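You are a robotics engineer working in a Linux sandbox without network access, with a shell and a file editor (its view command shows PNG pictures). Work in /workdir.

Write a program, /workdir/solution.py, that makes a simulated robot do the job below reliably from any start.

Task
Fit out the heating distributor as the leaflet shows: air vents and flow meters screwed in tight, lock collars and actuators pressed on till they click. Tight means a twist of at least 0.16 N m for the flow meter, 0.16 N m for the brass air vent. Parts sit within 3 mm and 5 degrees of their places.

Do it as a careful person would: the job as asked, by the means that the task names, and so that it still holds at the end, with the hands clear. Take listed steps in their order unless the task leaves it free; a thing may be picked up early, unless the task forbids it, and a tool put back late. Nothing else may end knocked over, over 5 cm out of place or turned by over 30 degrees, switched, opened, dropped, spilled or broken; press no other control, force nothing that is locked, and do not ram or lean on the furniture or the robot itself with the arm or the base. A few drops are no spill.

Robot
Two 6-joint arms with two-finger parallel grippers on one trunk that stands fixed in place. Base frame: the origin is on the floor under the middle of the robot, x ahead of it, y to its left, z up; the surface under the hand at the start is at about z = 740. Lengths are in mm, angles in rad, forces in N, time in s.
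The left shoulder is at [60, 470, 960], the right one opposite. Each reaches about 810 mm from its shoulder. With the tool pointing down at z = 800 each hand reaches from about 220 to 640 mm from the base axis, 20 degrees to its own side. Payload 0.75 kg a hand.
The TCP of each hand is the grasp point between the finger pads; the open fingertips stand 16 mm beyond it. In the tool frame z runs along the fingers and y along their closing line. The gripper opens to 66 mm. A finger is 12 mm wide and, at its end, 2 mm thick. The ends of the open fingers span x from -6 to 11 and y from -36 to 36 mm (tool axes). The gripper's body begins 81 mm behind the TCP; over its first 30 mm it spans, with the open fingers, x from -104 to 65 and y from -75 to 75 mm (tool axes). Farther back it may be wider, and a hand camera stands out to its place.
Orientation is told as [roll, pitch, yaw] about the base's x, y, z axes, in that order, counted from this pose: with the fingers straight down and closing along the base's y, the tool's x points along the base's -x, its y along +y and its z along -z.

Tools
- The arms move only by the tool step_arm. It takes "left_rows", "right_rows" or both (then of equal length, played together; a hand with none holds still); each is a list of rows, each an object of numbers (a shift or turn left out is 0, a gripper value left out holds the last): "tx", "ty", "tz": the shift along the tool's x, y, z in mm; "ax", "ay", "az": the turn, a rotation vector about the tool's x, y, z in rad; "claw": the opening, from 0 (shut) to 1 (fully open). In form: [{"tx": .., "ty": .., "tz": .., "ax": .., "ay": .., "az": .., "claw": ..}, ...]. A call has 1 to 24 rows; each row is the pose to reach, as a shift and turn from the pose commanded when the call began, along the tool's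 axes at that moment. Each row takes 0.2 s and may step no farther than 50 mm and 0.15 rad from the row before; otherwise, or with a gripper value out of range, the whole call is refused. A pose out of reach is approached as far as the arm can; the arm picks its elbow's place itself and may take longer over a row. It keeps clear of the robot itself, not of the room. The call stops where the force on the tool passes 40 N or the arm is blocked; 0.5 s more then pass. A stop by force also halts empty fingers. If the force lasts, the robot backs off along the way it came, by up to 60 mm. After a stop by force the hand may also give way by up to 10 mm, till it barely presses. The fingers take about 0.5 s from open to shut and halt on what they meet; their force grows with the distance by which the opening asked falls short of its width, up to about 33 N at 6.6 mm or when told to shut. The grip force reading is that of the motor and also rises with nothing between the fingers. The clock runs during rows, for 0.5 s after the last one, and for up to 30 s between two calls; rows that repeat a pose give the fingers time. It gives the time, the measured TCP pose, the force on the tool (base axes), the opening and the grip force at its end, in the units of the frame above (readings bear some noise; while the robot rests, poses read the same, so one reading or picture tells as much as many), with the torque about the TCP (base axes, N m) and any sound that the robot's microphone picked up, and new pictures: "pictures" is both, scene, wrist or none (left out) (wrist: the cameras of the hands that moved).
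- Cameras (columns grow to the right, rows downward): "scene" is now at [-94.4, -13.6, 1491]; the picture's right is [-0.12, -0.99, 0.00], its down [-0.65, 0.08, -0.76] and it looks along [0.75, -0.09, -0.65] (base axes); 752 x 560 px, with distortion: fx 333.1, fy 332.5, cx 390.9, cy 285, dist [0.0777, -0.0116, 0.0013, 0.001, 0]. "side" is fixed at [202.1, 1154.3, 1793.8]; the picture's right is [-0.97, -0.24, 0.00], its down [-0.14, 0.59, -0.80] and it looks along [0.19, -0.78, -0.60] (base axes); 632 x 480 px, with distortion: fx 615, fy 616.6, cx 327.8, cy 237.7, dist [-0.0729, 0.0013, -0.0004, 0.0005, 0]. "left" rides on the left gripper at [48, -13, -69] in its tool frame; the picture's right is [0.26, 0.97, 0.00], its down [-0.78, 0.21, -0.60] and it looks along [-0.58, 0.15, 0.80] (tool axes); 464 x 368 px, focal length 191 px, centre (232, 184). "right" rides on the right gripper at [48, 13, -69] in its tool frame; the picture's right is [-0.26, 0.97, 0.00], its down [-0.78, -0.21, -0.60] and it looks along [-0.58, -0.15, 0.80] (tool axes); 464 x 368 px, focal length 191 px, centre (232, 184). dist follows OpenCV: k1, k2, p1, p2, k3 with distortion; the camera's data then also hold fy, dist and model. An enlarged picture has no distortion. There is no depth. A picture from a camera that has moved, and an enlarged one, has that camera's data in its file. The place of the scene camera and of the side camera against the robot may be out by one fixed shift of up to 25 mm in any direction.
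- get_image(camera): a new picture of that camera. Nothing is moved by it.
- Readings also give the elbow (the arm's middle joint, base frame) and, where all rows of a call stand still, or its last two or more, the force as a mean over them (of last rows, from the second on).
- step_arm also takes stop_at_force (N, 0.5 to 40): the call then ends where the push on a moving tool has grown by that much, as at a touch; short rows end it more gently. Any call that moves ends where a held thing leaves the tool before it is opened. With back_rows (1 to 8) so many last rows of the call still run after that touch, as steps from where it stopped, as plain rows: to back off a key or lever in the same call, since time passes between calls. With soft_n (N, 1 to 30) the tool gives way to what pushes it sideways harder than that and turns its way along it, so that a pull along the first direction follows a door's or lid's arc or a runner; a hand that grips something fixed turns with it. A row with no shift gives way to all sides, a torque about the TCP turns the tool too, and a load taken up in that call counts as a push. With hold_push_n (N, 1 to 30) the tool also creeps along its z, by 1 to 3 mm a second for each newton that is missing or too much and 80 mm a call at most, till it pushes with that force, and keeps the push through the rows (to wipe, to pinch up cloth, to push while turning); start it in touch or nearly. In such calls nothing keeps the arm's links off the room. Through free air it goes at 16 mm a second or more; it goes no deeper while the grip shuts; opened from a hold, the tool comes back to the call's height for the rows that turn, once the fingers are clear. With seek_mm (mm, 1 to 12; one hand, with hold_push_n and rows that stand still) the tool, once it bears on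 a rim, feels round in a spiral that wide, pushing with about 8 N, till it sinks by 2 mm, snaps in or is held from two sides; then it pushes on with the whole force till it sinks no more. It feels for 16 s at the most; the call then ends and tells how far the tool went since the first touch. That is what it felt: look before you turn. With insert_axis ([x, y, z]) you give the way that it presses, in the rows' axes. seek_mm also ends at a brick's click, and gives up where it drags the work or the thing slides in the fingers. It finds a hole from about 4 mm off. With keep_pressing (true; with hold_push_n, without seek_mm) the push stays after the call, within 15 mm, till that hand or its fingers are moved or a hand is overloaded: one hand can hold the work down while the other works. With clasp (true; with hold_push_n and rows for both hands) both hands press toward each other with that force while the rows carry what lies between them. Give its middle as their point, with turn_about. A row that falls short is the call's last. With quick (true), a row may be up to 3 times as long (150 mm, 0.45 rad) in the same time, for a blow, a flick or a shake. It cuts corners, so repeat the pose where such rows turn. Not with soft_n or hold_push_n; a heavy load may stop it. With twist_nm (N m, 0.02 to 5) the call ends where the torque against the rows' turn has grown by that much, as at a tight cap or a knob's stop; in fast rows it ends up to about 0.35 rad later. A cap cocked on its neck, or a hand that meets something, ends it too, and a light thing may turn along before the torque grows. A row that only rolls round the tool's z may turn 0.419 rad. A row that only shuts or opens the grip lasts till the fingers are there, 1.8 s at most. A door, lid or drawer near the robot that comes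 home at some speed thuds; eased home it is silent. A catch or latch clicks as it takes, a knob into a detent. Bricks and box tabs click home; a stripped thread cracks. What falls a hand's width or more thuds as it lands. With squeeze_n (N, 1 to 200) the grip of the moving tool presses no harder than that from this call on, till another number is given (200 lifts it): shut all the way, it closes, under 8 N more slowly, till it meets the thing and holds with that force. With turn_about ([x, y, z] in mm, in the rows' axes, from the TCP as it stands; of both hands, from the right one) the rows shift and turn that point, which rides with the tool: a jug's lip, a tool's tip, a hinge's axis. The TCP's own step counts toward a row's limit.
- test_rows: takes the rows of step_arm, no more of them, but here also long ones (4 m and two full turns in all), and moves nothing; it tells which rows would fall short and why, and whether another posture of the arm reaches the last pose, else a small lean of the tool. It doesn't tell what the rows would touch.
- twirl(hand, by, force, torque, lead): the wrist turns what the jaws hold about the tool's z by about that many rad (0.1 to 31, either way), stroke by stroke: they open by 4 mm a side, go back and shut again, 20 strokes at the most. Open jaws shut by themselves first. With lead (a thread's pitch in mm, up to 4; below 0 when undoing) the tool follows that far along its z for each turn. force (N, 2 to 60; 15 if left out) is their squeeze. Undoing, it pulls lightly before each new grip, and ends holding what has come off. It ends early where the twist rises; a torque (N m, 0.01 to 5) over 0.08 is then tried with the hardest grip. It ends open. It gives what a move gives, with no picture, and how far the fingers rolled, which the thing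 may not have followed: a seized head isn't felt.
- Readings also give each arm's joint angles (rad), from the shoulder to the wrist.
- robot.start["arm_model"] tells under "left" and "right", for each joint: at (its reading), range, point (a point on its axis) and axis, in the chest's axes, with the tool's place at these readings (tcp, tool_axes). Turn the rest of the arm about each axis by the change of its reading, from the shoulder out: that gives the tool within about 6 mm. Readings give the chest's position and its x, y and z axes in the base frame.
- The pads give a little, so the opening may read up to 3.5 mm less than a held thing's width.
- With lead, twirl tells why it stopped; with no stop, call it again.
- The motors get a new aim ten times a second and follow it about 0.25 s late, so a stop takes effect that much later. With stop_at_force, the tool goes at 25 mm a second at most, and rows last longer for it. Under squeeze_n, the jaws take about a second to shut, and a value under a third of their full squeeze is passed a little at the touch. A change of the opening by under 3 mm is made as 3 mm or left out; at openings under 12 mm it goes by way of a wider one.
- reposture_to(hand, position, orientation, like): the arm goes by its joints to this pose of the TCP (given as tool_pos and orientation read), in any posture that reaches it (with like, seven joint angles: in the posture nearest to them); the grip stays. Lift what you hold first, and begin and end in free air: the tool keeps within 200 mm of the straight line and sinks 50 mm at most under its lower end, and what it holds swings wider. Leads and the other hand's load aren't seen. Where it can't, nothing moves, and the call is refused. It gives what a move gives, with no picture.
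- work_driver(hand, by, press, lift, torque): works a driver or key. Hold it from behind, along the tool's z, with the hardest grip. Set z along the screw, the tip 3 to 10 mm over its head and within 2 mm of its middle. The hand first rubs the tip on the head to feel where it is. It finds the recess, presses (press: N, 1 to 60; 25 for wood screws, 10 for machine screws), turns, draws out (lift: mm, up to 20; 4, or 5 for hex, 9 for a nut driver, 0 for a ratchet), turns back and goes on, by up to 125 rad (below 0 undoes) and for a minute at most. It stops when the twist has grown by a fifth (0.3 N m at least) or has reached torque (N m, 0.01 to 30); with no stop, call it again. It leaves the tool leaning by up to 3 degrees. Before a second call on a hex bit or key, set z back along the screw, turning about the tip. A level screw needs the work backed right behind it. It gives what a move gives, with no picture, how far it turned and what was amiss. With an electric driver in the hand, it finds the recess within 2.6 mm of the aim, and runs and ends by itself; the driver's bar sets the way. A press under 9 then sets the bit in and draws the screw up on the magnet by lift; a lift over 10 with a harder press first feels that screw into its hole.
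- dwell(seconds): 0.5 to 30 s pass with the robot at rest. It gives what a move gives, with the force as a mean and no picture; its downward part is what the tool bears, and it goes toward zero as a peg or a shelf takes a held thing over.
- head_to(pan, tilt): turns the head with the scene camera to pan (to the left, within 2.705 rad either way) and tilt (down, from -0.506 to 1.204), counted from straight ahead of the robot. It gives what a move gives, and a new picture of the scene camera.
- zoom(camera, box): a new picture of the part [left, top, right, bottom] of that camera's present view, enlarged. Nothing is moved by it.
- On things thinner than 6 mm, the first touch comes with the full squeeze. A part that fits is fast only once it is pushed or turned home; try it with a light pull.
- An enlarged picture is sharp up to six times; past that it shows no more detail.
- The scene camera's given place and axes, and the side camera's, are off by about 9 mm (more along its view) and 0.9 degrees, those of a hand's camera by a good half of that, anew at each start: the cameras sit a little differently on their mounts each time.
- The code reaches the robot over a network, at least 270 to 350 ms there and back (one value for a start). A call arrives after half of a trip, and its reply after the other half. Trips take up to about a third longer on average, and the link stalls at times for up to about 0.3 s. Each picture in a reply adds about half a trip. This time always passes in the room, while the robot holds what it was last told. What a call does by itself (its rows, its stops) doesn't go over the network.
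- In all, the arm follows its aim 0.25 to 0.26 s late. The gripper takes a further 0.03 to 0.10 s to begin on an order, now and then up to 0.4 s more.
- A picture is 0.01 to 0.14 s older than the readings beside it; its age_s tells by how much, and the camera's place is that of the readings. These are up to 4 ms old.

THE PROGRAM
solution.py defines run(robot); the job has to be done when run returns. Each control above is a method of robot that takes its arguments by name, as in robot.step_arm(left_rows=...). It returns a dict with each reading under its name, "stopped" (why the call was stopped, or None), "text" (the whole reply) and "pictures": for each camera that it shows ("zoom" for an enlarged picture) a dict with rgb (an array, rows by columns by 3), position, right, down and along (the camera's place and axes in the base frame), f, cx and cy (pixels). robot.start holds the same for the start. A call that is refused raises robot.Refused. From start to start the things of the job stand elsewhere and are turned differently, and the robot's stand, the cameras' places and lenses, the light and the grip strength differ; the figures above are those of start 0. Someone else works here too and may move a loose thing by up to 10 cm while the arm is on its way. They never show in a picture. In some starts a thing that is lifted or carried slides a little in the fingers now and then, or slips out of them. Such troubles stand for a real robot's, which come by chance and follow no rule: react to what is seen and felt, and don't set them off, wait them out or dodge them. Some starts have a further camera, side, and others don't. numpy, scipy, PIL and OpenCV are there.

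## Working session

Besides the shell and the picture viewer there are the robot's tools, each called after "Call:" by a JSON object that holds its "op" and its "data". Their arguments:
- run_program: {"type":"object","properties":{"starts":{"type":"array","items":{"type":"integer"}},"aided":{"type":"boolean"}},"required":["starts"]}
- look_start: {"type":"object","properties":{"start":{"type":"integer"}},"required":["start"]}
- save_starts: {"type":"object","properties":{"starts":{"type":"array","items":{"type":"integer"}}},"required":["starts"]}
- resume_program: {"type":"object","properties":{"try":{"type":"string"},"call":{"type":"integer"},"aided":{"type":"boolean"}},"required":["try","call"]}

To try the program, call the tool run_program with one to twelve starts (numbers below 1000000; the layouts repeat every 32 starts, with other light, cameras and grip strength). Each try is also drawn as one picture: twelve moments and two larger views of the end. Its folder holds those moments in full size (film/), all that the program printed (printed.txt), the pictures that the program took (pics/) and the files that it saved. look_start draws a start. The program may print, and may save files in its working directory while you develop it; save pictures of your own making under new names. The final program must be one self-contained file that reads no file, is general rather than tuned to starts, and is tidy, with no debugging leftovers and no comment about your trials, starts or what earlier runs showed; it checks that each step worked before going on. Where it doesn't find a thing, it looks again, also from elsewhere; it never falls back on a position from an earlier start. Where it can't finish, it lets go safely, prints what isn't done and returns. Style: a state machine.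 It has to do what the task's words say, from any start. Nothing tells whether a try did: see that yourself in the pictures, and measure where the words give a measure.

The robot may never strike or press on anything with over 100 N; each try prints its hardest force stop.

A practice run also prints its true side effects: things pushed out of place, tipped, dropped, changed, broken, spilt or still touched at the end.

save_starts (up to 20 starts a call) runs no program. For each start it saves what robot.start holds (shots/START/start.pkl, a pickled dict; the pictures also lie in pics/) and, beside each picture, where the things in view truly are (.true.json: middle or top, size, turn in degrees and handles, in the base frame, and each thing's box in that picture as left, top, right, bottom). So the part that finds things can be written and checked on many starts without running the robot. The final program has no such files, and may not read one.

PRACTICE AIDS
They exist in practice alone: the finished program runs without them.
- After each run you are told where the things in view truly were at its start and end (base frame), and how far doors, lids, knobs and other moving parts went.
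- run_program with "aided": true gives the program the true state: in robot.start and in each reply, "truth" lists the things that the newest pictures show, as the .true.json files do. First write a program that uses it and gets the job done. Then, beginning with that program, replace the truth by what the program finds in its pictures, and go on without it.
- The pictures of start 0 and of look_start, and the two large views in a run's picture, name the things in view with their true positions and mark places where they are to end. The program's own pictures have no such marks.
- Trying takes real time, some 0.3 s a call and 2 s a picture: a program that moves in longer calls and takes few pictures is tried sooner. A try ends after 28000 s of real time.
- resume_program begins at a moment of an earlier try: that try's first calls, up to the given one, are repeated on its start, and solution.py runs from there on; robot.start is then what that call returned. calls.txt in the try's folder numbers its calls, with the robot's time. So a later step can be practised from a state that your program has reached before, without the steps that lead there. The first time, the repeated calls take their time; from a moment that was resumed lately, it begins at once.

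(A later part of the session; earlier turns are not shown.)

```bash
cd /workdir/runs/015_start0; cat > /workdir/dev/tr.sh <<'E'
#!/bin/bash
# tr.sh run from to [grep -v pattern]
awk -v a=$2 -v b=$3 '{k=substr($1,2)+0; if(k<a||k>b) next} /stroke/{n++; if(n>1 && $4=="False" && $5=="0.2") next} !/stroke/{n=0} /torque grew|CHOOSE|SURVEY/{next} {print}' /workdir/runs/$1/trace.txt | grep -Ev "${4:-zzzz}" | sed 's/  */ /g; s/; the commanded.*//; s/ yaw.*//' | cut -c1-150
E
chmod +x /workdir/dev/tr.sh; /workdir/dev/tr.sh 015_start0 438 1000 'bearings|loose|find'
```

```text
[442] move flow meter [567.4 183.8 751. ] l t0.50 h-55±0 m8.2 -> [501.2 2.4 817.5] 7.8
[442] PICK t=965 cpu=78
[450] closed 24.5 F[-3.9 1.4 3.7] Tz -0.03
[453] hold 0.37 w 24.5 tip [-0.4 -0. 14.7] tilt [-1.8 1.9] TRUE d[-2.1 0.1 0.2] tilt 1
[453] PUT t=986 cpu=78
[456] hold 0.40 w 24.5 tip [-0.5 -0.1 14.9] tilt [-2.4 -0.2] TRUE d[-0.9 0.2 0.1] tilt 2
[460] hold 0.34 w 24.5 tip [-0.1 0. 14.3] tilt [0.1 0.2] TRUE d[ 1.2 -0.1 -1.3] tilt 4
[466] hold 0.26 w 24.5 tip [-0.3 -0.1 15.1] tilt [ 0.6 -0.4] TRUE d[-0.8 -0.1 1.2] tilt 0
[466] entered True [ 0.8 0.1 -0.7] depth 0.0 F[ 5.1 -7.3 12.7] Tz 0.04
[467] stroke 70 False 0.2 w 24.5 F[-12.5 10.6 3.9] Tz 0.05 [0.5 0.2 0.2]
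[469] fasten l t0.70 h-55±50 m7.7
[469] SCREW t=1008 cpu=80
[473] height 7.1 TRUE d[ 0. -0. 7.5] tilt 0
[477] stroke 99 False 0.2 w 24.5 F[-15.3 11.7 7.3] Tz 0.08 [ 0.9 -0.1 -0.4]
[542] stroke 38 True 0.2 w 24.5 F[-1.1 2.6 -2.9] Tz -0.22 [-4. -0.8 0.1]
[547] stroke 29 True 0.3 w 24.5 F[-3.4 4.4 -3.4] Tz -0.32 [-3.2 -2.2 -0.5]
[549] height -0.3 TRUE d[ 0. -0. 0.5] tilt 0
[554] move flow meter [552.7 303.8 751. ] l t0.50 h15±0 m8.0 -> [500.7 57.4 817.5] 8.1
[554] PICK t=1204 cpu=87
[562] closed 24.5 F[ 1.4 -1.6 2.5] Tz 0.1
[565] hold 0.47 w 24.5 tip [ 1.2 -0. 17.5] tilt [-2.9 -1.8] TRUE d[-1.3 0. 1. ] tilt 1
[565] PUT t=1226 cpu=88
[568] hold 0.43 w 24.5 tip [ 0.9 -0.1 17.8] tilt [-1.2 -0.4] TRUE d[-0.5 -0.2 0.2] tilt 3
[572] hold 0.34 w 24.5 tip [ 1.3 0. 17.5] tilt [-0. 0.2] TRUE d[ 0.3 1. -0.6] tilt 4
[578] hold 0.30 w 24.5 tip [ 1.1 0. 17.8] tilt [-0.7 0. ] TRUE d[-0.7 0.1 0.6] tilt 0
[578] entered True [ 0.7 -0.1 -0.1] depth 0.0 F[-6.3 9.5 2.3] Tz -0.03
[579] stroke 100 False 0.2 w 24.5 F[-14.5 11.1 5.6] Tz 0.14 [ 0.9 -0.1 -0.2]
[581] fasten l t0.50 h-60±50 m8.5
[581] SCREW t=1251 cpu=90
[585] height 3.4 TRUE d[0. 0. 7.5] tilt 0
[589] stroke 99 False 0.2 w 24.5 F[-11.1 8. 5.6] Tz 0.09 [ 1. 0.9 -1.5]
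[654] stroke 17 True 0.2 w 24.5 F[-2.8 5.3 -6.8] Tz -0.22 [-2.5 0. 0.2]
[659] stroke 19 True 0.3 w 24.5 F[-2.8 4.4 -6.1] Tz -0.32 [-0.5 -0.7 1.6]
[661] height -0.5 TRUE d[0. 0. 0.5] tilt 0
[666] move lock collar [ 491.7 -321.5 740. ] r t0.50 h60±0 m8.5 -> [501.6 -52.6 822. ] 8.6
[666] PICK t=1444 cpu=99
[674] closed 33.8 F[ 2.9 -1.6 4.8] Tz 0.19
[677] hold 0.61 w 33.8 tip [-0.1 -0.3 9.5] tilt [-0.5 -0.2] TRUE d[-1.1 1.4 0.6] tilt 1
[677] PUT t=1467 cpu=100
[680] hold 0.59 w 33.8 tip [ 0. -0.3 9.4] tilt [-0.3 0.5] TRUE d[0.9 0.9 0.3] tilt 1
[684] hold 0.59 w 33.8 tip [ 0. -0.3 9.4] tilt [0.2 0.1] TRUE d[1.4 1.2 0.9] tilt 0
[694] hold 0.42 w 33.8 tip [ 0. -0.3 9.5] tilt [-0.2 -0.3] TRUE d[1.2 0.9 0.6] tilt 0
[694] entered True [-0.2 0.1 20.4] depth 22.75 F[-0.6 -0.4 5.4] Tz 0.04
[696] fasten r t0.50 h30±0 m8.9
[696] PRESS t=1492 cpu=103
[699] push F[1.3 1.4 3.1] Tz -0.09 [-0.3 -1.1 65.3]
[700] height 0.6 TRUE d[0. 0. 1.] tilt 0
[703] push F[-6.8 -6.7 16.4] Tz 0.01 [-2.2 -0.3 42.7]
[704] >> snap
[704] push F[-7. -6.7 23.7] Tz 0.02 [-2.4 -0.5 41.5]
[705] push F[ 0.6 -0.2 -3.8] Tz -0.05 [-2. -0.3 42.5]
[710] move lock collar [ 389.8 -375.5 740. ] r t0.50 h65±0 m8.3 -> [501.2 2.4 822. ] 8.4
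[710] PICK t=1512 cpu=110
[718] closed 33.1 F[-2.4 1.3 3.8] Tz -0.17
[721] hold 0.58 w 33.1 tip [ 1.2 -0.3 10.5] tilt [-0.8 -0.2] TRUE d[-1.6 3. 1.7] tilt 1
[721] PUT t=1534 cpu=111
[725] hold 0.63 w 32.8 tip [ 1.3 -0.3 12.4] tilt [0.2 1.1] TRUE d[ 1.6 1.1 -0.5] tilt 1
[729] hold 0.60 w 32.8 tip [ 1.3 -0.3 12.4] tilt [-0. 0.1] TRUE d[ 0.7 1.3 -0.3] tilt 0
[737] >> stopped in row 1 (right hand): the force on the tool passed its limit at 40 N (the readings are from after the 
[737] SETBACK the right arm was stopped: stopped in row 1 (right hand): the force on the tool passed its limit at 40 N (the readings are from after th
[737] RECOVER t=1556 cpu=113
[739] hold 0.61 w 32.8 tip [ 2. -0.3 11.8] tilt [1.3 1.3] TRUE d[2.3 2. 3.1] tilt 2
[739] PUT t=1558 cpu=113
[742] hold 0.61 w 32.8 tip [ 2. -0.3 11.9] tilt [-0.4 -0.5] TRUE d[1.8 1.6 0.9] tilt 1
[746] hold 0.61 w 32.8 tip [ 2. -0.3 11.9] tilt [-0.2 0.1] TRUE d[1. 1.3 0.7] tilt 0
[754] >> stopped in row 1 (right hand): the force on the tool passed its limit at 40 N (the readings are from after the 
[754] SETBACK the right arm was stopped: stopped in row 1 (right hand): the force on the tool passed its limit at 40 N (the readings are from after th
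[754] RECOVER t=1575 cpu=114
[756] hold 0.57 w 32.8 tip [ 4.1 -0.3 14.1] tilt [0.6 0.3] TRUE d[1.2 1.3 1.3] tilt 1
[756] PUT t=1576 cpu=115
[759] hold 0.62 w 32.8 tip [ 4. -0.3 14.1] tilt [ 0. -0.3] TRUE d[ 1.7 0.5 -0.4] tilt 1
[763] hold 0.59 w 32.8 tip [ 4. -0.4 14.1] tilt [ 0.2 -0.3] TRUE d[ 1.7 1.1 -0.6] tilt 1
[773] hold 0.46 w 32.8 tip [ 8. -0.1 7.7] tilt [-0.6 1.3] TRUE d[ 1.4 1.1 -0.3] tilt 1
[773] entered True [-1.4 -2.1 15.3] depth 19.5 F[-5.6 -4.1 13.4] Tz -0.2
[775] fasten r t0.50 h25±0 m8.8
[775] PRESS t=1598 cpu=117
[778] push F[0.9 2.2 2.7] Tz -0.08 [-1.1 -0.5 62.5]
[779] height 1.2 TRUE d[ 0. -0. 1.] tilt 0
[782] push F[ 0. 1.6 20.5] Tz -0.06 [-0.8 -0.8 43.6]
[783] >> snap
[783] push F[ -9.2 -11.2 22.1] Tz 0.12 [-1.6 -1.1 42.5]
[784] push F[-0.5 -0.3 -3.6] Tz 0.0 [-1.4 -0.4 43.7]
[789] move lock collar [ 492.9 -170.7 740. ] r t0.60 h60±0 m7.2 -> [500.7 57.4 822. ] 7.4
[789] PICK t=1620 cpu=125
[797] closed 33.8 F[-6.3 -1.5 2.7] Tz -0.16
[800] hold 0.47 w 33.8 tip [ 1. -0.3 12.1] tilt [0. 0.3] TRUE d[0.2 2.3 1. ] tilt 0
[800] PUT t=1643 cpu=126
[803] hold 0.56 w 33.1 tip [ 0.8 -0.3 12.1] tilt [-1.3 0.5] TRUE d[ 1.4 1.5 -0.5] tilt 1
[807] hold 0.59 w 33.1 tip [ 0.8 -0.3 12.2] tilt [0. 0.5] TRUE d[1.3 1.9 0.6] tilt 0
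[815] >> stopped in row 1 (right hand): the force on the tool passed its limit at 40 N (the readings are from after the 
[815] SETBACK the right arm was stopped: stopped in row 1 (right hand): the force on the tool passed its limit at 40 N (the readings are from after th
[815] RECOVER t=1664 cpu=127
[817] hold 0.59 w 33.1 tip [ 1.9 -0.2 11.3] tilt [0.7 2.1] TRUE d[ 0.9 1.7 -2.5] tilt 2
[817] PUT t=1666 cpu=128
[820] hold 0.54 w 33.1 tip [ 1.9 -0.3 11.3] tilt [0.4 0.2] TRUE d[ 1.4 2.1 -0.7] tilt 1
[824] hold 0.54 w 33.1 tip [ 1.9 -0.3 11.3] tilt [0.1 0.1] TRUE d[1.2 1.5 0.4] tilt 0
[832] >> stopped in row 1 (right hand): the force on the tool passed its limit at 40 N (the readings are from after the 
[832] SETBACK the right arm was stopped: stopped in row 1 (right hand): the force on the tool passed its limit at 40 N (the readings are from after th
[832] RECOVER t=1683 cpu=129
[834] hold 0.52 w 32.8 tip [ 4.5 -0.3 8.8] tilt [ 0.4 -0.1] TRUE d[ 1.3 1.5 -0.4] tilt 1
[834] PUT t=1684 cpu=130
[837] hold 0.55 w 32.8 tip [ 4.4 -0.4 8.8] tilt [0.3 0.4] TRUE d[ 1.2 2.2 -0.7] tilt 1
[841] hold 0.53 w 32.8 tip [ 4.4 -0.4 8.8] tilt [-0.1 -0. ] TRUE d[ 0.8 2.2 -0.6] tilt 0
[851] hold 0.50 w 33.1 tip [ 6.1 -0.4 6.7] tilt [-1.3 -2.3] TRUE d[-0. 1.1 -1.6] tilt 3
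[851] entered True [ 1. 0.9 36.6] depth 22.75 F[ -9.9 -11.4 24.6] Tz 0.08
[855] fasten l t0.50 h-40±0 m9.0
[855] PRESS t=1715 cpu=133
[859] push F[ 1.1 -1.4 3.9] Tz 0.01 [-1.8 -2.7 64.9]
[860] height 2.0 TRUE d[0. 0. 1.] tilt 0
[863] push F[-4.6 4.9 15.4] Tz -0.01 [-1.1 1. 42.3]
[864] push F[-1.5 3. 20.4] Tz 0.03 [-1.8 1.3 41.4]
[865] >> snap
[865] push F[ 0.1 0.4 28.2] Tz 0.03 [-1.4 1.7 41. ]
[866] push F[ 2. -1.1 -2.3] Tz 0.02 [-1.2 1.5 42. ]
[871] move actuator [ 586.3 -355.5 740. ] r t0.50 h40±0 m8.7 -> [ 300. -100. 740.] 6.0
[871] PICK t=1741 cpu=162
[879] closed 41.8 F[-8.3 0.4 3. ] Tz -0.08
[882] hold 0.58 w 41.8 tip [ 0.1 -0. 28.3] tilt [-0.6 0.2] TRUE d[-1.5 0.3 0.9] tilt 0
[882] PUT t=1787 cpu=163
[885] hold 0.47 w 41.8 tip [-0.1 0. 29.5] tilt [-0.9 1.1] TRUE d[-1. 1.9 -0.1] tilt 1
[889] hold 0.41 w 41.8 tip [-0.1 -0. 29.5] tilt [-0.3 -0.1] TRUE d[0.2 1.3 1.4] tilt 1
[894] hold 0.47 w 41.8 tip [-0.1 -0. 29.5] tilt [0.1 0. ] TRUE d[0.3 1.8 1.7] tilt 0
[894] entered True [-0.3 0.1 -1.7] depth 0.0 F[-4.9 -4.8 3.2] Tz 0.08
[900] move actuator [300. -98.2 740. ] l t0.60 h-45±0 m8.5 -> [600.7 58.2 811.5] 8.6
[900] PICK t=1814 cpu=170
[909] closed 41.8 F[-0.7 0.7 5.8] Tz 0.05
[912] hold 0.60 w 41.8 tip [ 0.5 0.1 30.8] tilt [ 0.2 -0.9] TRUE d[ 0.3 -0.6 3.5] tilt 1
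[912] PUT t=1839 cpu=171
[915] hold 0.62 w 41.8 tip [ 0.4 0.1 30.9] tilt [-0.2 0.9] TRUE d[-0.6 0.5 0.8] tilt 1
[919] hold 0.60 w 41.8 tip [ 0.5 0.1 30.8] tilt [ 0.3 -0.2] TRUE d[ 0. -0.4 1.2] tilt 1
[927] hold 0.55 w 41.8 tip [ 0.4 0.1 30.8] tilt [-0.5 0.2] TRUE d[-0.7 0.1 1. ] tilt 0
[927] entered True [ 0.7 -0.1 -1.5] depth 0.0 F[10.4 -8.6 -2.4] Tz 0.0
[929] fasten l t0.60 h-35±0 m8.8
[929] PRESS t=1862 cpu=173
[933] height -0.1 TRUE d[0. 0. 1.] tilt 0
[936] push F[-1.7 0.7 14.5] Tz 0.01 [-3. 2.2 71.1]
[937] push F[ 3.2 -4.3 23.4] Tz 0.02 [-2.6 2. 70.8]
[938] >> snap
[938] push F[-3.7 3.1 24.4] Tz -0.01 [-3.1 2.1 69.8]
[939] push F[ 7.2 -3.7 -3.5] Tz 0.01 [-3. 1.6 71.2]
[944] move actuator [ 552.7 -175.3 740. ] r t0.70 h70±0 m8.1 -> [601.2 3.2 811.5] 8.1
[944] PICK t=1883 cpu=179
[952] closed 41.8 F[-4.3 -1.6 4.7] Tz 0.12
[955] hold 0.59 w 41.8 tip [ 1.1 -0.1 30.8] tilt [-0.2 0. ] TRUE d[-0. -0.4 0.9] tilt 0
[955] PUT t=1906 cpu=181
[958] hold 0.52 w 41.8 tip [ 1.4 -0.1 32.9] tilt [0.2 0.5] TRUE d[ 0.6 0.9 -0.2] tilt 1
[962] hold 0.57 w 41.8 tip [ 1.4 -0.1 32.8] tilt [-0.3 0. ] TRUE d[0.4 0.6 0.9] tilt 0
[970] hold 0.52 w 41.8 tip [ 1.7 -0.2 37.2] tilt [0.8 1.1] TRUE d[ 0.6 0.8 -0.2] tilt 2
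[970] entered True [ 0.4 0.2 -1.3] depth 0.0 F[ 1.3 0.7 11. ] Tz -0.07
[972] fasten r t0.70 h40±0 m8.5
[972] PRESS t=1930 cpu=183
[976] height 0.5 TRUE d[ 0. -0. 1.] tilt 0
[979] push F[-6.3 -6.1 15.2] Tz 0.04 [-1.5 -3.7 74.7]
[980] push F[-12.1 -11.6 21.2] Tz -0.03 [-1.7 -3.9 74.6]
[981] >> snap
[981] push F[-4.8 -5.2 29. ] Tz 0.0 [-1.7 -4.1 73.3]
[982] push F[-1.9 -2.7 -4.5] Tz 0.02 [-1.7 -3.3 74.6]
[987] move actuator [ 547.5 -239.5 740. ] r t0.70 h60±0 m8.1 -> [601.6 -51.8 811.5] 6.2
[987] PICK t=1951 cpu=188
[995] closed 41.8 F[-2.2 0.1 6.2] Tz -0.12
[998] hold 0.59 w 41.8 tip [ 0.9 -0.1 30.9] tilt [-0.3 0.1] TRUE d[-0.6 1.6 1.1] tilt 0
[998] PUT t=1972 cpu=189
```

```bash
cd /workdir/dev && wc -l p[0-9]_*.py lib3.py && cat p9_job.py
```

```text
   73 p0_base.py
   86 p1_solid.py
  243 p2_vision.py
   46 p3_kin.py
   98 p4_model.py
  101 p5_world.py
  134 p6_survey.py
  243 p7_arm.py
  130 p8_plan.py
  313 p9_job.py
  100 lib3.py
 1567 total

# ---------------------------------------------------------------------------
# The job
# ---------------------------------------------------------------------------

MOST_SETBACKS = 6
SNUG, TIGHT = 0.2, 0.3                    # N m at which a stroke ends
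PRESS_FORCES = (12, 19, 25, 30, 34, 38)   # N


class State(Enum):
    START = auto()
    CALIBRATE = auto()
    SURVEY = auto()
    LOOK_AROUND = auto()
    CHOOSE = auto()
    PICK = auto()
    PUT = auto()
    SCREW = auto()
    PRESS = auto()
    RECOVER = auto()
    FINISH = auto()
    END = auto()


class Job:
    """Each state is the method of that name; it returns the next state, or raises a Setback."""

    def __init__(self, robot):
        self.robot, self.head = robot, Head(robot)
        self.arms, self.world = [], None
        self.arm = self.seat = self.move = self.stance = None
        self.looked_around = False

    def run(self):
        state = State.START
        while state is not State.END:
            try:
                state = getattr(self, state.name.lower())()
            except Setback as setback:
                print(f"{state.name}: {setback}")
                state = self.after_setback(state)

    def after_setback(self, state):
        if state is State.FINISH:
            return State.END
        if self.seat is None or self.seat.setbacks > MOST_SETBACKS + 3:
            return State.FINISH
        self.seat.setbacks += 1
        return State.RECOVER

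    # --- looking ---

    def start(self):
        for hand in SIDE:
            self.arms.append(Arm(self.robot, hand))
            self.arms[-1].wake()
        for pan in (0, 0.3, -0.3):
            self.world = self.head.find_distributor(pan)
            if self.world:
                self.head.find_leaflet(self.world)
                return State.CALIBRATE
        raise Setback("the distributor is not to be seen")

    def calibrate(self):
        """Each hand looks at the distributor from several sides."""
        for arm in self.arms:
            side, seen = SIDE[arm.hand], 0
            for x, y, z, heading, tilt in ((-70, 70, 215, -0.8, 0.4), (-90, 50, 200, -0.2, 0.5), (-30, 80, 205, -1.4, 0.6),
                                           (-70, 70, 180, -0.8, 0.4), (-90, 90, 260, -0.8, 0.2), (-60, 60, 200, -0.5, 0.6)):
                if seen < 3:
                    arm.travel(self.world, frame(self.world.distributor[:3, 3] + (x, side * y, z), aim(side * heading, tilt)))
                    seen += arm.take_bearings(self.world)
            arm.park(self.world)
            if seen < 2:
                raise Setback(f"the {arm.hand} hand does not see the distributor")
        return State.SURVEY

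    def survey(self):
        for arm in self.arms:
            arm.park(self.world)
        self.head.find_parts(self.world)
        return State.CHOOSE

    def look_around(self):
        """The hands' cameras search the table for a part that the scene camera does not show."""
        kind = self.seat.kind
        for arm in self.arms:
            side = SIDE[arm.hand]
            for x, y, heading in ((400, 400, -0.2), (420, 230, -0.6), (560, 330, -0.6), (560, 130, -0.6)):
                if self.world.missing(kind) > 0:
                    arm.travel(self.world, frame((x, side * y, 960), aim(side * heading, 0.1)))
                    picture = arm.picture()
                    picture.hide(self.world.bodies(arm.camera()) + arm.in_the_way())
                    admit(self.world, spot_parts(picture, arm.camera(), kind, 4))
            arm.park(self.world)
        self.looked_around = True
        return State.CHOOSE

    # --- deciding ---

    def ready(self, seat):
        """Whether the seat can be worked on: a collar needs its flow meter under it."""
        under = [other for other in self.world.seats if other.kind is METER and norm((other.home - seat.home)[:2]) < 1]
        return not seat.done and seat.setbacks < MOST_SETBACKS and (seat.kind is not COLLAR or under[0].done)

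    def choose(self):
        self.seat = next(filter(self.ready, self.world.seats), None)
        if self.seat is None:
            return State.FINISH
        if self.seat.part:
            return self.fastening()
        self.move = next_move(self.world, self.arms, self.seat)
        if self.move is None and not self.looked_around:
            return State.LOOK_AROUND
        self.looked_around = False
        if self.move is None:
            self.seat.setbacks += MOST_SETBACKS // 2
            return State.SURVEY
        self.arm = self.move.stance.arm
        return State.PICK

    def fastening(self):
        self.stance = fastening_stance(self.world, self.arms, self.seat)
        if self.stance is None:
            raise Setback(f"no hand can get at the {self.seat.kind.name}")
        self.arm = self.stance.arm
        for arm in self.arms:
            if arm is not self.arm:
                arm.park(self.world)
        return State.PRESS if self.seat.kind.straddle else State.SCREW

    # --- fetching ---

    def pick(self):
        arm, world, part, stance = self.arm, self.world, self.move.part, self.move.stance
        kind, opening = part.kind, part.kind.width + PICK_SPARE
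        above = kind.height - kind.grip + 12
        views = raised(stance.tool(part.pose), np.arange(above + 10, above + 130, 15)[:, None]) @ frame((0, 0, -25))
        room = world.obstacles().clearance(*arm.balls(arm.joints_for(views), opening), 18)
        arm.travel(world, views[room.argmax()], opening)
        for doubt, heights in ((7, (above, 20)), (2, (6, 0))):
            seen = arm.find(world, part, (doubt, doubt, 1.5))
            if seen is None or norm((seen[:3, 3] - part.foot)[:2]) > 3 * doubt:
                world.loose.remove(part)
                raise Setback(f"the {kind.name} is not where it was seen")
            part.pose = frame(seen[:3, 3])
            for height in heights:
                arm.slide(raised(stance.tool(part.pose), height))
        arm.claw(0)
        world.loose.remove(part)
        arm.held, arm.hold = replace(part, sunk=False), inv(part.pose @ frame(axes=about(UP, stance.heading))) @ arm.tool()
        arm.rise(20, stride=7)
        arm.rise(45)
        arm.check_hold(2)
        return State.PUT

    def put(self):
        arm, world, place = self.arm, self.world, self.move.place
        kind = place.kind
        stance = best_of(put_stances(world, arm, place, arm.hold[None]))
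        if stance is None:
            raise Setback(f"there is no room for the {kind.name} as it sits in the fingers")

        def at(height, turn=stance.sweep):
            return replace(stance, hold=arm.hold).tool(frame(place.rest + UP * height), turn)

        arm.travel(world, at(place.mouth + HOVER))
        arm.take_bearings(world)
        arm.check_hold(2)
        arm.slide(at(place.mouth + 10))
        arm.slide(at(place.mouth + 5))
        arm.take_bearings(world)
        arm.check_hold(1)
        clicks, depth = arm.clicks, self.release_height(place, at)
        for height in (*np.arange(place.mouth + 2, depth, -4 if place.mouth < 20 else -8), depth, depth - 2):
            arm.slide(at(height))
        if not self.has_entered(place, depth):
            arm.go(arm.joints_for(frame(about(UP, np.linspace(0, 4 * np.pi, 17)) @ (3, 0, 0)) @ at(depth - 2)), free=False)
            if not self.has_entered(place, depth):
                raise Setback(f"the {kind.name} does not go in")
        if stance.sweep:
            self.stroke([at(-1, turn) for turn in self.turns(stance)], SNUG, push=4)
        part = replace(arm.held, pose=frame(place.rest), sunk=place.mouth > 0 and not kind.straddle)
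        self.let_go(kind.width + REGRIP_SPARE, max(depth, place.mouth if kind is COLLAR else kind.height - kind.grip) - depth + 15)
        if place is not self.seat:
            world.loose.append(part)
            return State.SURVEY
        place.part = part
        return self.fastened() if kind.straddle and arm.clicks > clicks else self.fastening()

    def release_height(self, place, at):
        """A collar is lowered as far as the fingers have room between the glasses, and slides down the rest."""
        if place.kind is not COLLAR or place.home is None:
            return 0.0
        heights = np.linspace(0, SLIDE, 9)
        joints = self.arm.joints_for(np.array([at(height - 2) for height in heights]))
        room = self.world.obstacles(place.rest).clearance(*self.arm.balls(joints, COLLAR.width + REGRIP_SPARE), AMPLE_ROOM)
        return min(heights[(room > 5) & np.isfinite(ease(joints))], default=SLIDE)

    def has_entered(self, place, depth):
        self.arm.take_bearings(self.world)
        self.arm.check_hold(1.5)
        miss = self.arm.part_pose()[:3, 3] - place.rest
        return miss[2] < depth + max(2, place.mouth / 4) and norm(miss[:2]) < 3.5

    def let_go(self, opening, rise):
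        self.arm.held = None
        self.arm.go([self.arm.joints] * 3, opening)
        self.arm.rise(rise, stride=12)

    # --- fastening ---

    @staticmethod
    def turns(stance):
        """The turns of a clockwise stroke."""
        return np.linspace(stance.sweep, -stance.sweep, int(stance.sweep / 0.055) + 3)[1:]

    def stroke(self, poses, torque, push=0):
        """Turns what the fingers grip through these poses. Tells how far it went and whether the torque ended it."""
        arm, before = self.arm, self.arm.tool()
        stopped = arm.follow(arm.joints_for(np.array(poses)) + arm.yielding(push), twist_nm=torque)
        if stopped and "torque" not in stopped:
            raise Setback(f"the {arm.hand} arm was stopped: {stopped}")
        return -gap(before, arm.tool())[5], bool(stopped)

    def height_over_home(self, seat):
        picture = self.arm.picture()
        self.arm.take_bearings(self.world, picture)
        seat.part.pose = frame((seat.home + seat.rest) / 2)
        seen = self.arm.find(self.world, seat.part, (0.7, 0.7, 3), picture)
        if seen is None:
            raise Setback(f"the {seat.kind.name} is not to be seen on its seat")
        return seen[2, 3] - seat.home[2]

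    def screw(self):
        """Turns the part down stroke by stroke, till a stroke ends at once at the full torque."""
        arm, seat, stance = self.arm, self.seat, self.stance
        kind, site = seat.kind, frame(seat.home)
        opening, first = kind.width + REGRIP_SPARE, stance.tool(site, stance.sweep)
        above = kind.rest + kind.height - kind.grip + 12
        arm.travel(self.world, raised(first, above), opening)
        arm.take_bearings(self.world)
        arm.slide(raised(first, 18))
        self.height_over_home(seat)
        arm.slide(raised(first, 5))
        total, torque = 0.0, SNUG
        while total < 7 * 2 * np.pi and seat.setbacks < MOST_SETBACKS:
            arm.slide(first)
            arm.claw(0)
            if abs(arm.width + 1.5 - kind.width) > 4:
                raise Setback(f"the {kind.name} is not between the fingers")
            angle, resisted = self.stroke([stance.tool(site, turn) for turn in self.turns(stance)], torque, push=4 * (total < np.pi))
            total += max(angle, 0.3)
            arm.go([arm.joints] * 2, opening)
            if resisted and torque == TIGHT and angle < 0.7 or total > 5.5 * 2 * np.pi:
                if self.height_over_home(seat) < kind.rest / 2:
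                    arm.rise(above, stride=12)
                    return self.fastened()
                seat.setbacks += resisted
            torque = TIGHT if resisted else torque
            back = np.linspace(stance.sweep - angle, stance.sweep, int(abs(angle) / 0.135) + 2)[1:]
            arm.go(arm.joints_for(np.array([raised(stance.tool(site, turn), 2) for turn in back])))
        raise Setback(f"the {kind.name} does not screw down")

    def press(self):
        """Pushes the part down with the fingertips, harder and harder, till it clicks."""
        arm, seat, stance = self.arm, self.seat, self.stance
        kind = seat.kind
        touch = stance.tool(frame(seat.rest))
        above = max(kind.mouth - kind.height + 10, 25)
        arm.travel(self.world, raised(touch, above), kind.straddle)
        arm.take_bearings(self.world)
        arm.slide(raised(touch, 14))
        self.height_over_home(seat)
        for height in (6, 1):
            arm.slide(raised(touch, height))
        clicks, joints = arm.clicks, arm.joints_for(raised(touch, -kind.rest))
        for force in PRESS_FORCES:
            if arm.follow([joints + arm.yielding(force)] * 2) or arm.clicks > clicks:
                break
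        arm.follow(arm.joints + np.outer((0.5, 0), arm.yielding(10)))
        arm.rise(above, stride=12)
        if arm.clicks == clicks:
            raise Setback(f"the {kind.name} has not clicked")
        return self.fastened()

    def fastened(self):
        self.seat.done, self.seat.part.pose = True, frame(self.seat.home)
        return State.SURVEY

    # --- when something is amiss, and at the end ---

    def recover(self):
        arm = self.arm
        if arm.held and abs(arm.width + 1.5 - arm.held.kind.width) < 4:
            arm.rise(40, stride=12)
            arm.check_hold(3)
            return State.PUT
        self.let_go(max(arm.width, self.seat.kind.width + REGRIP_SPARE), 60)
        return State.SURVEY

    def finish(self):
        seats = self.world.seats if self.world else []
        left = [seat.kind.name for seat in seats if not seat.done] if seats else ["all of it"]
        print("Not done: " + ", ".join(left) if left else "All parts are fitted.")
        for arm in self.arms if self.world else ():
            arm.park(self.world)
        return State.END


def run(robot):
    Job(robot).run()
```

```bash
cd /workdir/dev && cat p7_arm.py
```

```text
# ---------------------------------------------------------------------------
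# An arm: where its hand truly is, and moves that allow for its friction
# ---------------------------------------------------------------------------

OPEN = 66.0
SLACK = np.array([0.003, 0.021, 0.004, 0.003, 0.003, 0.004])   # half the dead band of each joint
STIFFNESS = np.array([900, 200, 900, 110, 110, 110]) * 1000.0   # N mm / rad
ROW_KEYS = ("tx", "ty", "tz", "ax", "ay", "az")


class Arm:
    """A Kalman filter keeps the arm's errors: a nudge of its shoulder, its joints' offsets, a nudge of its camera."""

    def __init__(self, robot, hand):
        self.robot, self.hand = robot, hand
        self.read(robot.dwell(seconds=0.5))
        self.view = self.picture()
        self.nominal_mount = inv(self.reading) @ self.view.given
        self.errors = np.zeros(18)
        self.doubt = np.diag(np.r_[18, 18, 3, 0.005, 0.005, 0.02, 0.015, 0.015, 0.015, 0.05, 0.05, 0.03,
                                   4, 4, 6, 0.007, 0.007, 0.007] ** 2)
        self.seen_at, self.command = self.joints, self.reading
        self.sag, self.way = np.zeros(6), np.zeros(6)
        self.held, self.hold = None, None   # the part in the fingers, and the tool's pose in that part's frame
        self.clicks = 0

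    def read(self, reply):
        axes = Rotation.from_euler("xyz", reply[f"{self.hand}_orientation"]).as_matrix() @ DOWN
        self.reading = frame(reply[f"{self.hand}_tool_pos"], axes)
        self.joints = inverse(self.hand, self.reading)
        self.width = reply[f"{self.hand}_grip_width"]
        return reply

    # --- where things are ---

    def tool(self, joints=None, errors=None):
        """Where the tool truly is at these joint readings."""
        joints, errors = self.joints if joints is None else joints, self.errors if errors is None else errors
        return nudge(np.eye(4), errors[:6], SHOULDER[self.hand]) @ forward(self.hand, joints + errors[6:12])[0]

    def mount(self, errors=None):
        return nudge(self.nominal_mount, (self.errors if errors is None else errors)[12:])

    def camera(self, errors=None):
        return self.tool(errors=errors) @ self.mount(errors)

    def joints_for(self, pose):
        """The joint readings at which the tool truly has this pose, or comes nearest to it."""
        return inverse(self.hand, inv(nudge(np.eye(4), self.errors[:6], SHOULDER[self.hand])) @ pose, 0.22) - self.errors[6:12]

    def part_pose(self):
        return self.tool() @ inv(self.hold)

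    def balls(self, joints, opening, laden=False):
        """Centres and radii of balls that fill out the arm, for each of many joint readings."""
        finger = FINGER_SKIN + SIDEWAYS * opening / 2
        points = np.r_[finger, finger * (1, -1, 1), PALM_SKIN, CAMERA_SKIN * (1, -SIDE[self.hand], 1)]
        if laden and self.held:
            points = np.r_[points, apply(inv(self.hold), self.held.kind.skin)]
        base = nudge(np.eye(4), self.errors[:6], SHOULDER[self.hand])
        tool, hinges, _ = forward(self.hand, joints + self.errors[6:12])
        chain = hinges[0], hinges[2], hinges[4], tool[:, :3, 3] - 125 * tool[:, :3, 2]
        links = np.concatenate([np.linspace(a, b, count, axis=1) for a, b, count in zip(chain, chain[1:], (16, 16, 5))], 1)
        return (apply(base, np.concatenate([apply(tool, points), links], 1)),
                np.r_[np.zeros(len(points)), np.full(links.shape[1], LINK_RADIUS)])

    # --- seeing ---

    def picture(self):
        return Picture(self.robot.get_image(camera=self.hand)["pictures"][self.hand])

    def close_up(self, point, half_width):
        return enlarged(self.robot, self.hand, self.view, apply(inv(self.camera()), point), half_width)

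    def fingers(self):
        """The fingers as a body in the camera's frame."""
        return finger_solids(self.width), inv(self.mount())

    def in_the_way(self):
        """The fingers and what they hold, as bodies in the camera's frame."""
        return [self.fingers()] + ([(self.held.solids, inv(self.hold @ self.mount()))] if self.held else [])

    def learn(self, picture, solids, predict, centre, others, least):
        """Fits a model whose pose in the camera's frame is predict(errors), and updates the errors by it."""
        def linearised(errors):
            pose = predict(errors)

            def miss(other):
                return np.r_[apply(other, centre) - apply(pose, centre), gap(pose, other)[3:]]

            return pose, miss, np.array([miss(predict(errors + step)) * 1e4 for step in np.eye(18) * 1e-4]).T

        self.doubt[6:12, 6:12] += np.eye(6) * 0.002 ** 2 * min(1.0, norm(self.joints - self.seen_at))
        self.seen_at = self.joints
        floor = spread_of(0.3, 0.1)
        pose, _, slope = linearised(self.errors)
        prior = slope @ self.doubt @ slope.T + floor
        pivot = apply(pose, centre)
        if np.sqrt(np.trace(prior[:3, :3])) > 3:
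            found = search([picture], solids, pose, pivot, 1.5 * prior, others, tries=3000)
        else:
            found = fit([picture], solids, pose, pivot, 9 * prior, others)
        if found.score < least or found.count < 40:
            return False
        noise, errors = floor + np.linalg.inv(found.information + 0.01 * np.linalg.inv(prior)), self.errors
        for _ in range(3):
            _, miss, slope = linearised(errors)
            gain = self.doubt @ slope.T @ np.linalg.inv(slope @ self.doubt @ slope.T + noise)
            errors = self.errors + gain @ (miss(found.pose) + slope @ (errors - self.errors))
        self.errors, self.doubt = errors, self.doubt - gain @ slope @ self.doubt
        return True

    def take_bearings(self, world, picture=None):
        """Corrects the arm's errors by a look at the distributor and at its own fingers."""
        picture, to_distributor = picture or self.picture(), inv(world.distributor)
        fitted = [seat.part for seat in world.seats if seat.done]
        solids = DISTRIBUTOR + [solid.moved(to_distributor @ part.pose) for part in fitted for solid in part.solids]
        others = [(part.solids, inv(self.camera()) @ part.pose) for part in world.loose + world.mounted() if part not in fitted]
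        seen = self.learn(picture, solids, lambda errors: inv(self.camera(errors)) @ world.distributor, UP * 60,
                          self.in_the_way() + others, 0.2)
        if not self.held:
            self.learn(picture, self.fingers()[0], lambda errors: inv(self.mount(errors)), np.zeros(3), [], 0.4)
        return seen

    def find(self, world, part, shift, picture=None):
        """The pose at which this hand's camera sees a part, within about `shift` (x, y, z) of its known one."""
        picture, camera = picture or self.picture(), self.camera()
        pose = inv(camera) @ part.pose
        others = self.in_the_way() + world.bodies(camera, [other for other in world.loose + world.mounted() if other is not part])
        found = search([picture], part.solids, pose, apply(pose, UP * part.kind.grip), spread_of(shift, 0.3, camera[:3, :3].T),
                       others, tries=600)
        return camera @ found.pose if found.score > 0.2 and found.count > 15 else None

    def check_hold(self, doubt):
        """Looks how the part sits in the fingers; it may have slid and turned between them by about `doubt`."""
        kind, mount = self.held.kind, inv(self.mount())
        if abs(self.width + 1.5 - kind.width) > 4:
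            raise Setback(f"the {kind.name} is not between the fingers")
        picture = self.close_up(apply(self.part_pose(), UP * kind.height * 0.45), 25 + 0.6 * kind.height)
        for scale in (doubt, 3 * doubt):
            prior = spread_of((scale, 0.4, scale), (0.6, scale, 0.01), mount[:3, :3])
            found = search([picture], self.held.solids, mount @ inv(self.hold), apply(mount, TIP), prior, [self.fingers()])
            if found.score > 0.25:
                self.hold = inv(found.pose) @ mount
                return
        raise Setback(f"the {kind.name} is not to be made out between the fingers")

    # --- moving ---

    def send(self, aims, opening=None, **options):
        """Commands these poses as they are, with rows in between where a step is too long. Tells why it stopped."""
        poses = [self.command]
        for goal in aims:
            origin, step = poses[-1], gap(poses[-1], goal)
            count = int(max(norm(step[:3]) / 48, norm(step[3:]) / 0.145)) + 1
            poses += [nudge(origin, step * (k + 1) / count) for k in range(count)]
        for first in range(1, len(poses), 24):
            steps = [inv(self.command) @ pose for pose in poses[first:first + 24]]
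            rows = [dict(zip(ROW_KEYS, np.r_[step[:3, 3], rotvec(step[:3, :3])].tolist())) for step in steps]
            if opening is not None:
                rows[0]["claw"] = min(1.0, opening / OPEN)
            reply = self.read(self.robot.step_arm(**{f"{self.hand}_rows": rows}, **options))
            self.clicks += any(word in str(reply.get("heard")) for word in ("snap", "click"))
            self.command = self.reading if reply["stopped"] else poses[first:first + 24][-1]
            if reply["stopped"]:
                return reply["stopped"]
        return None

    def follow(self, path, opening=None, **options):
        """Goes through a list of joint readings, leading each joint by its dead band. Tells why it stopped."""
        aims, previous = [], self.joints
        for goal in path:
            self.way = np.where(abs(goal - previous) > 0.0008, np.sign(goal - previous), self.way)
            aims.append(forward(self.hand, goal - self.sag + self.way * SLACK)[0])
            previous = goal
        return self.send(aims, opening, **options)

    def go(self, path, opening=None, free=True):
        """Follows a path to its end. Where the arm is free, its lag shows how much it sags."""
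        stopped = self.follow(path, opening)
        if stopped:
            raise Setback(f"the {self.hand} arm was stopped: {stopped}")
        if free:
            sag = self.joints - inverse(self.hand, self.command) + self.way * SLACK
            self.sag += (sag - self.sag) * (0.6, 1.0, 0.6, 0.6, 0.6, 0.6)

    def yielding(self, force):
        """By how much the joints have to be led for the fingertips to push down with this force."""
        return jacobian(self.hand, self.joints)[2] * -force / STIFFNESS

    def line(self, origin, goal, stride=25.0):
        """The joint readings along a straight line of the tool."""
        step = gap(origin, goal)
        count = int(max(norm(step[:3]) / stride, norm(step[3:]) / 0.12)) + 1
        return self.joints_for(np.array([nudge(origin, step * (k + 1) / count) for k in range(count)]))

    def slide(self, goal, stride=25.0, **options):
        self.go(self.line(self.tool(), goal, stride), **options)

    def rise(self, height, stride=25.0):
        self.slide(raised(self.tool(), height), stride)

    def claw(self, opening):
        self.send([self.command] * 2, opening)

    def route(self, goal, height):
        """Straight up to a height, across by a line in the joints, and straight down to the goal."""
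        origin = self.tool()
        start, end = (raised(pose, max(0, height - pose[2, 3])) for pose in (origin, goal))
        up, across = self.line(origin, start, 30), self.joints_for(end)
        count = int(abs((across - up[-1]) * (3, 3, 2, 1, 1, 1)).max() / 0.14) + 1
        return up, np.linspace(up[-1], across, count + 1)[1:], self.line(end, goal, 30)

    def travel(self, world, goal, opening=None):
        """Goes to a pose by the lowest way that keeps well clear of everything."""
        obstacles, widest = world.obstacles(), max(self.width, opening or 0)
        ends = obstacles.clearance(*self.balls(np.array([self.joints, self.joints_for(goal)]), widest, laden=True), 28).min()
        options = []
        for height in np.arange(min(self.tool()[2, 3], goal[2, 3]), 1200, 25):
            up, across, down = self.route(goal, height)
            crossing, climbing = (obstacles.clearance(*self.balls(path, widest, laden=True), 28).min()
                                  for path in (np.r_[up[-1:], across], np.r_[up, down]))
            options.append((crossing + 5 * min(0, climbing - min(ends, 8)), np.r_[up, across, down]))
            if options[-1][0] > 27:
                break
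        self.go(max(options, key=lambda option: option[0])[1], opening)

    def resting_pose(self):
        return frame((300, SIDE[self.hand] * 560, 1070), aim(0, 0))

    def wake(self):
        """Goes up and aside, out of the scene camera's view, and sets the commanded pose to a known one."""
        goal = self.resting_pose()
        self.go(np.concatenate(self.route(goal, 1100)), OPEN)
        orientation = Rotation.from_matrix(goal[:3, :3] @ DOWN).as_euler("xyz")
        self.read(self.robot.reposture_to(hand=self.hand, position=goal[:3, 3].tolist(), orientation=orientation.tolist()))
        self.command, self.sag = goal, np.zeros(6)

    def park(self, world):
        if norm(gap(self.tool(), self.resting_pose())[:3]) > 60:
            self.travel(world, self.resting_pose())
```

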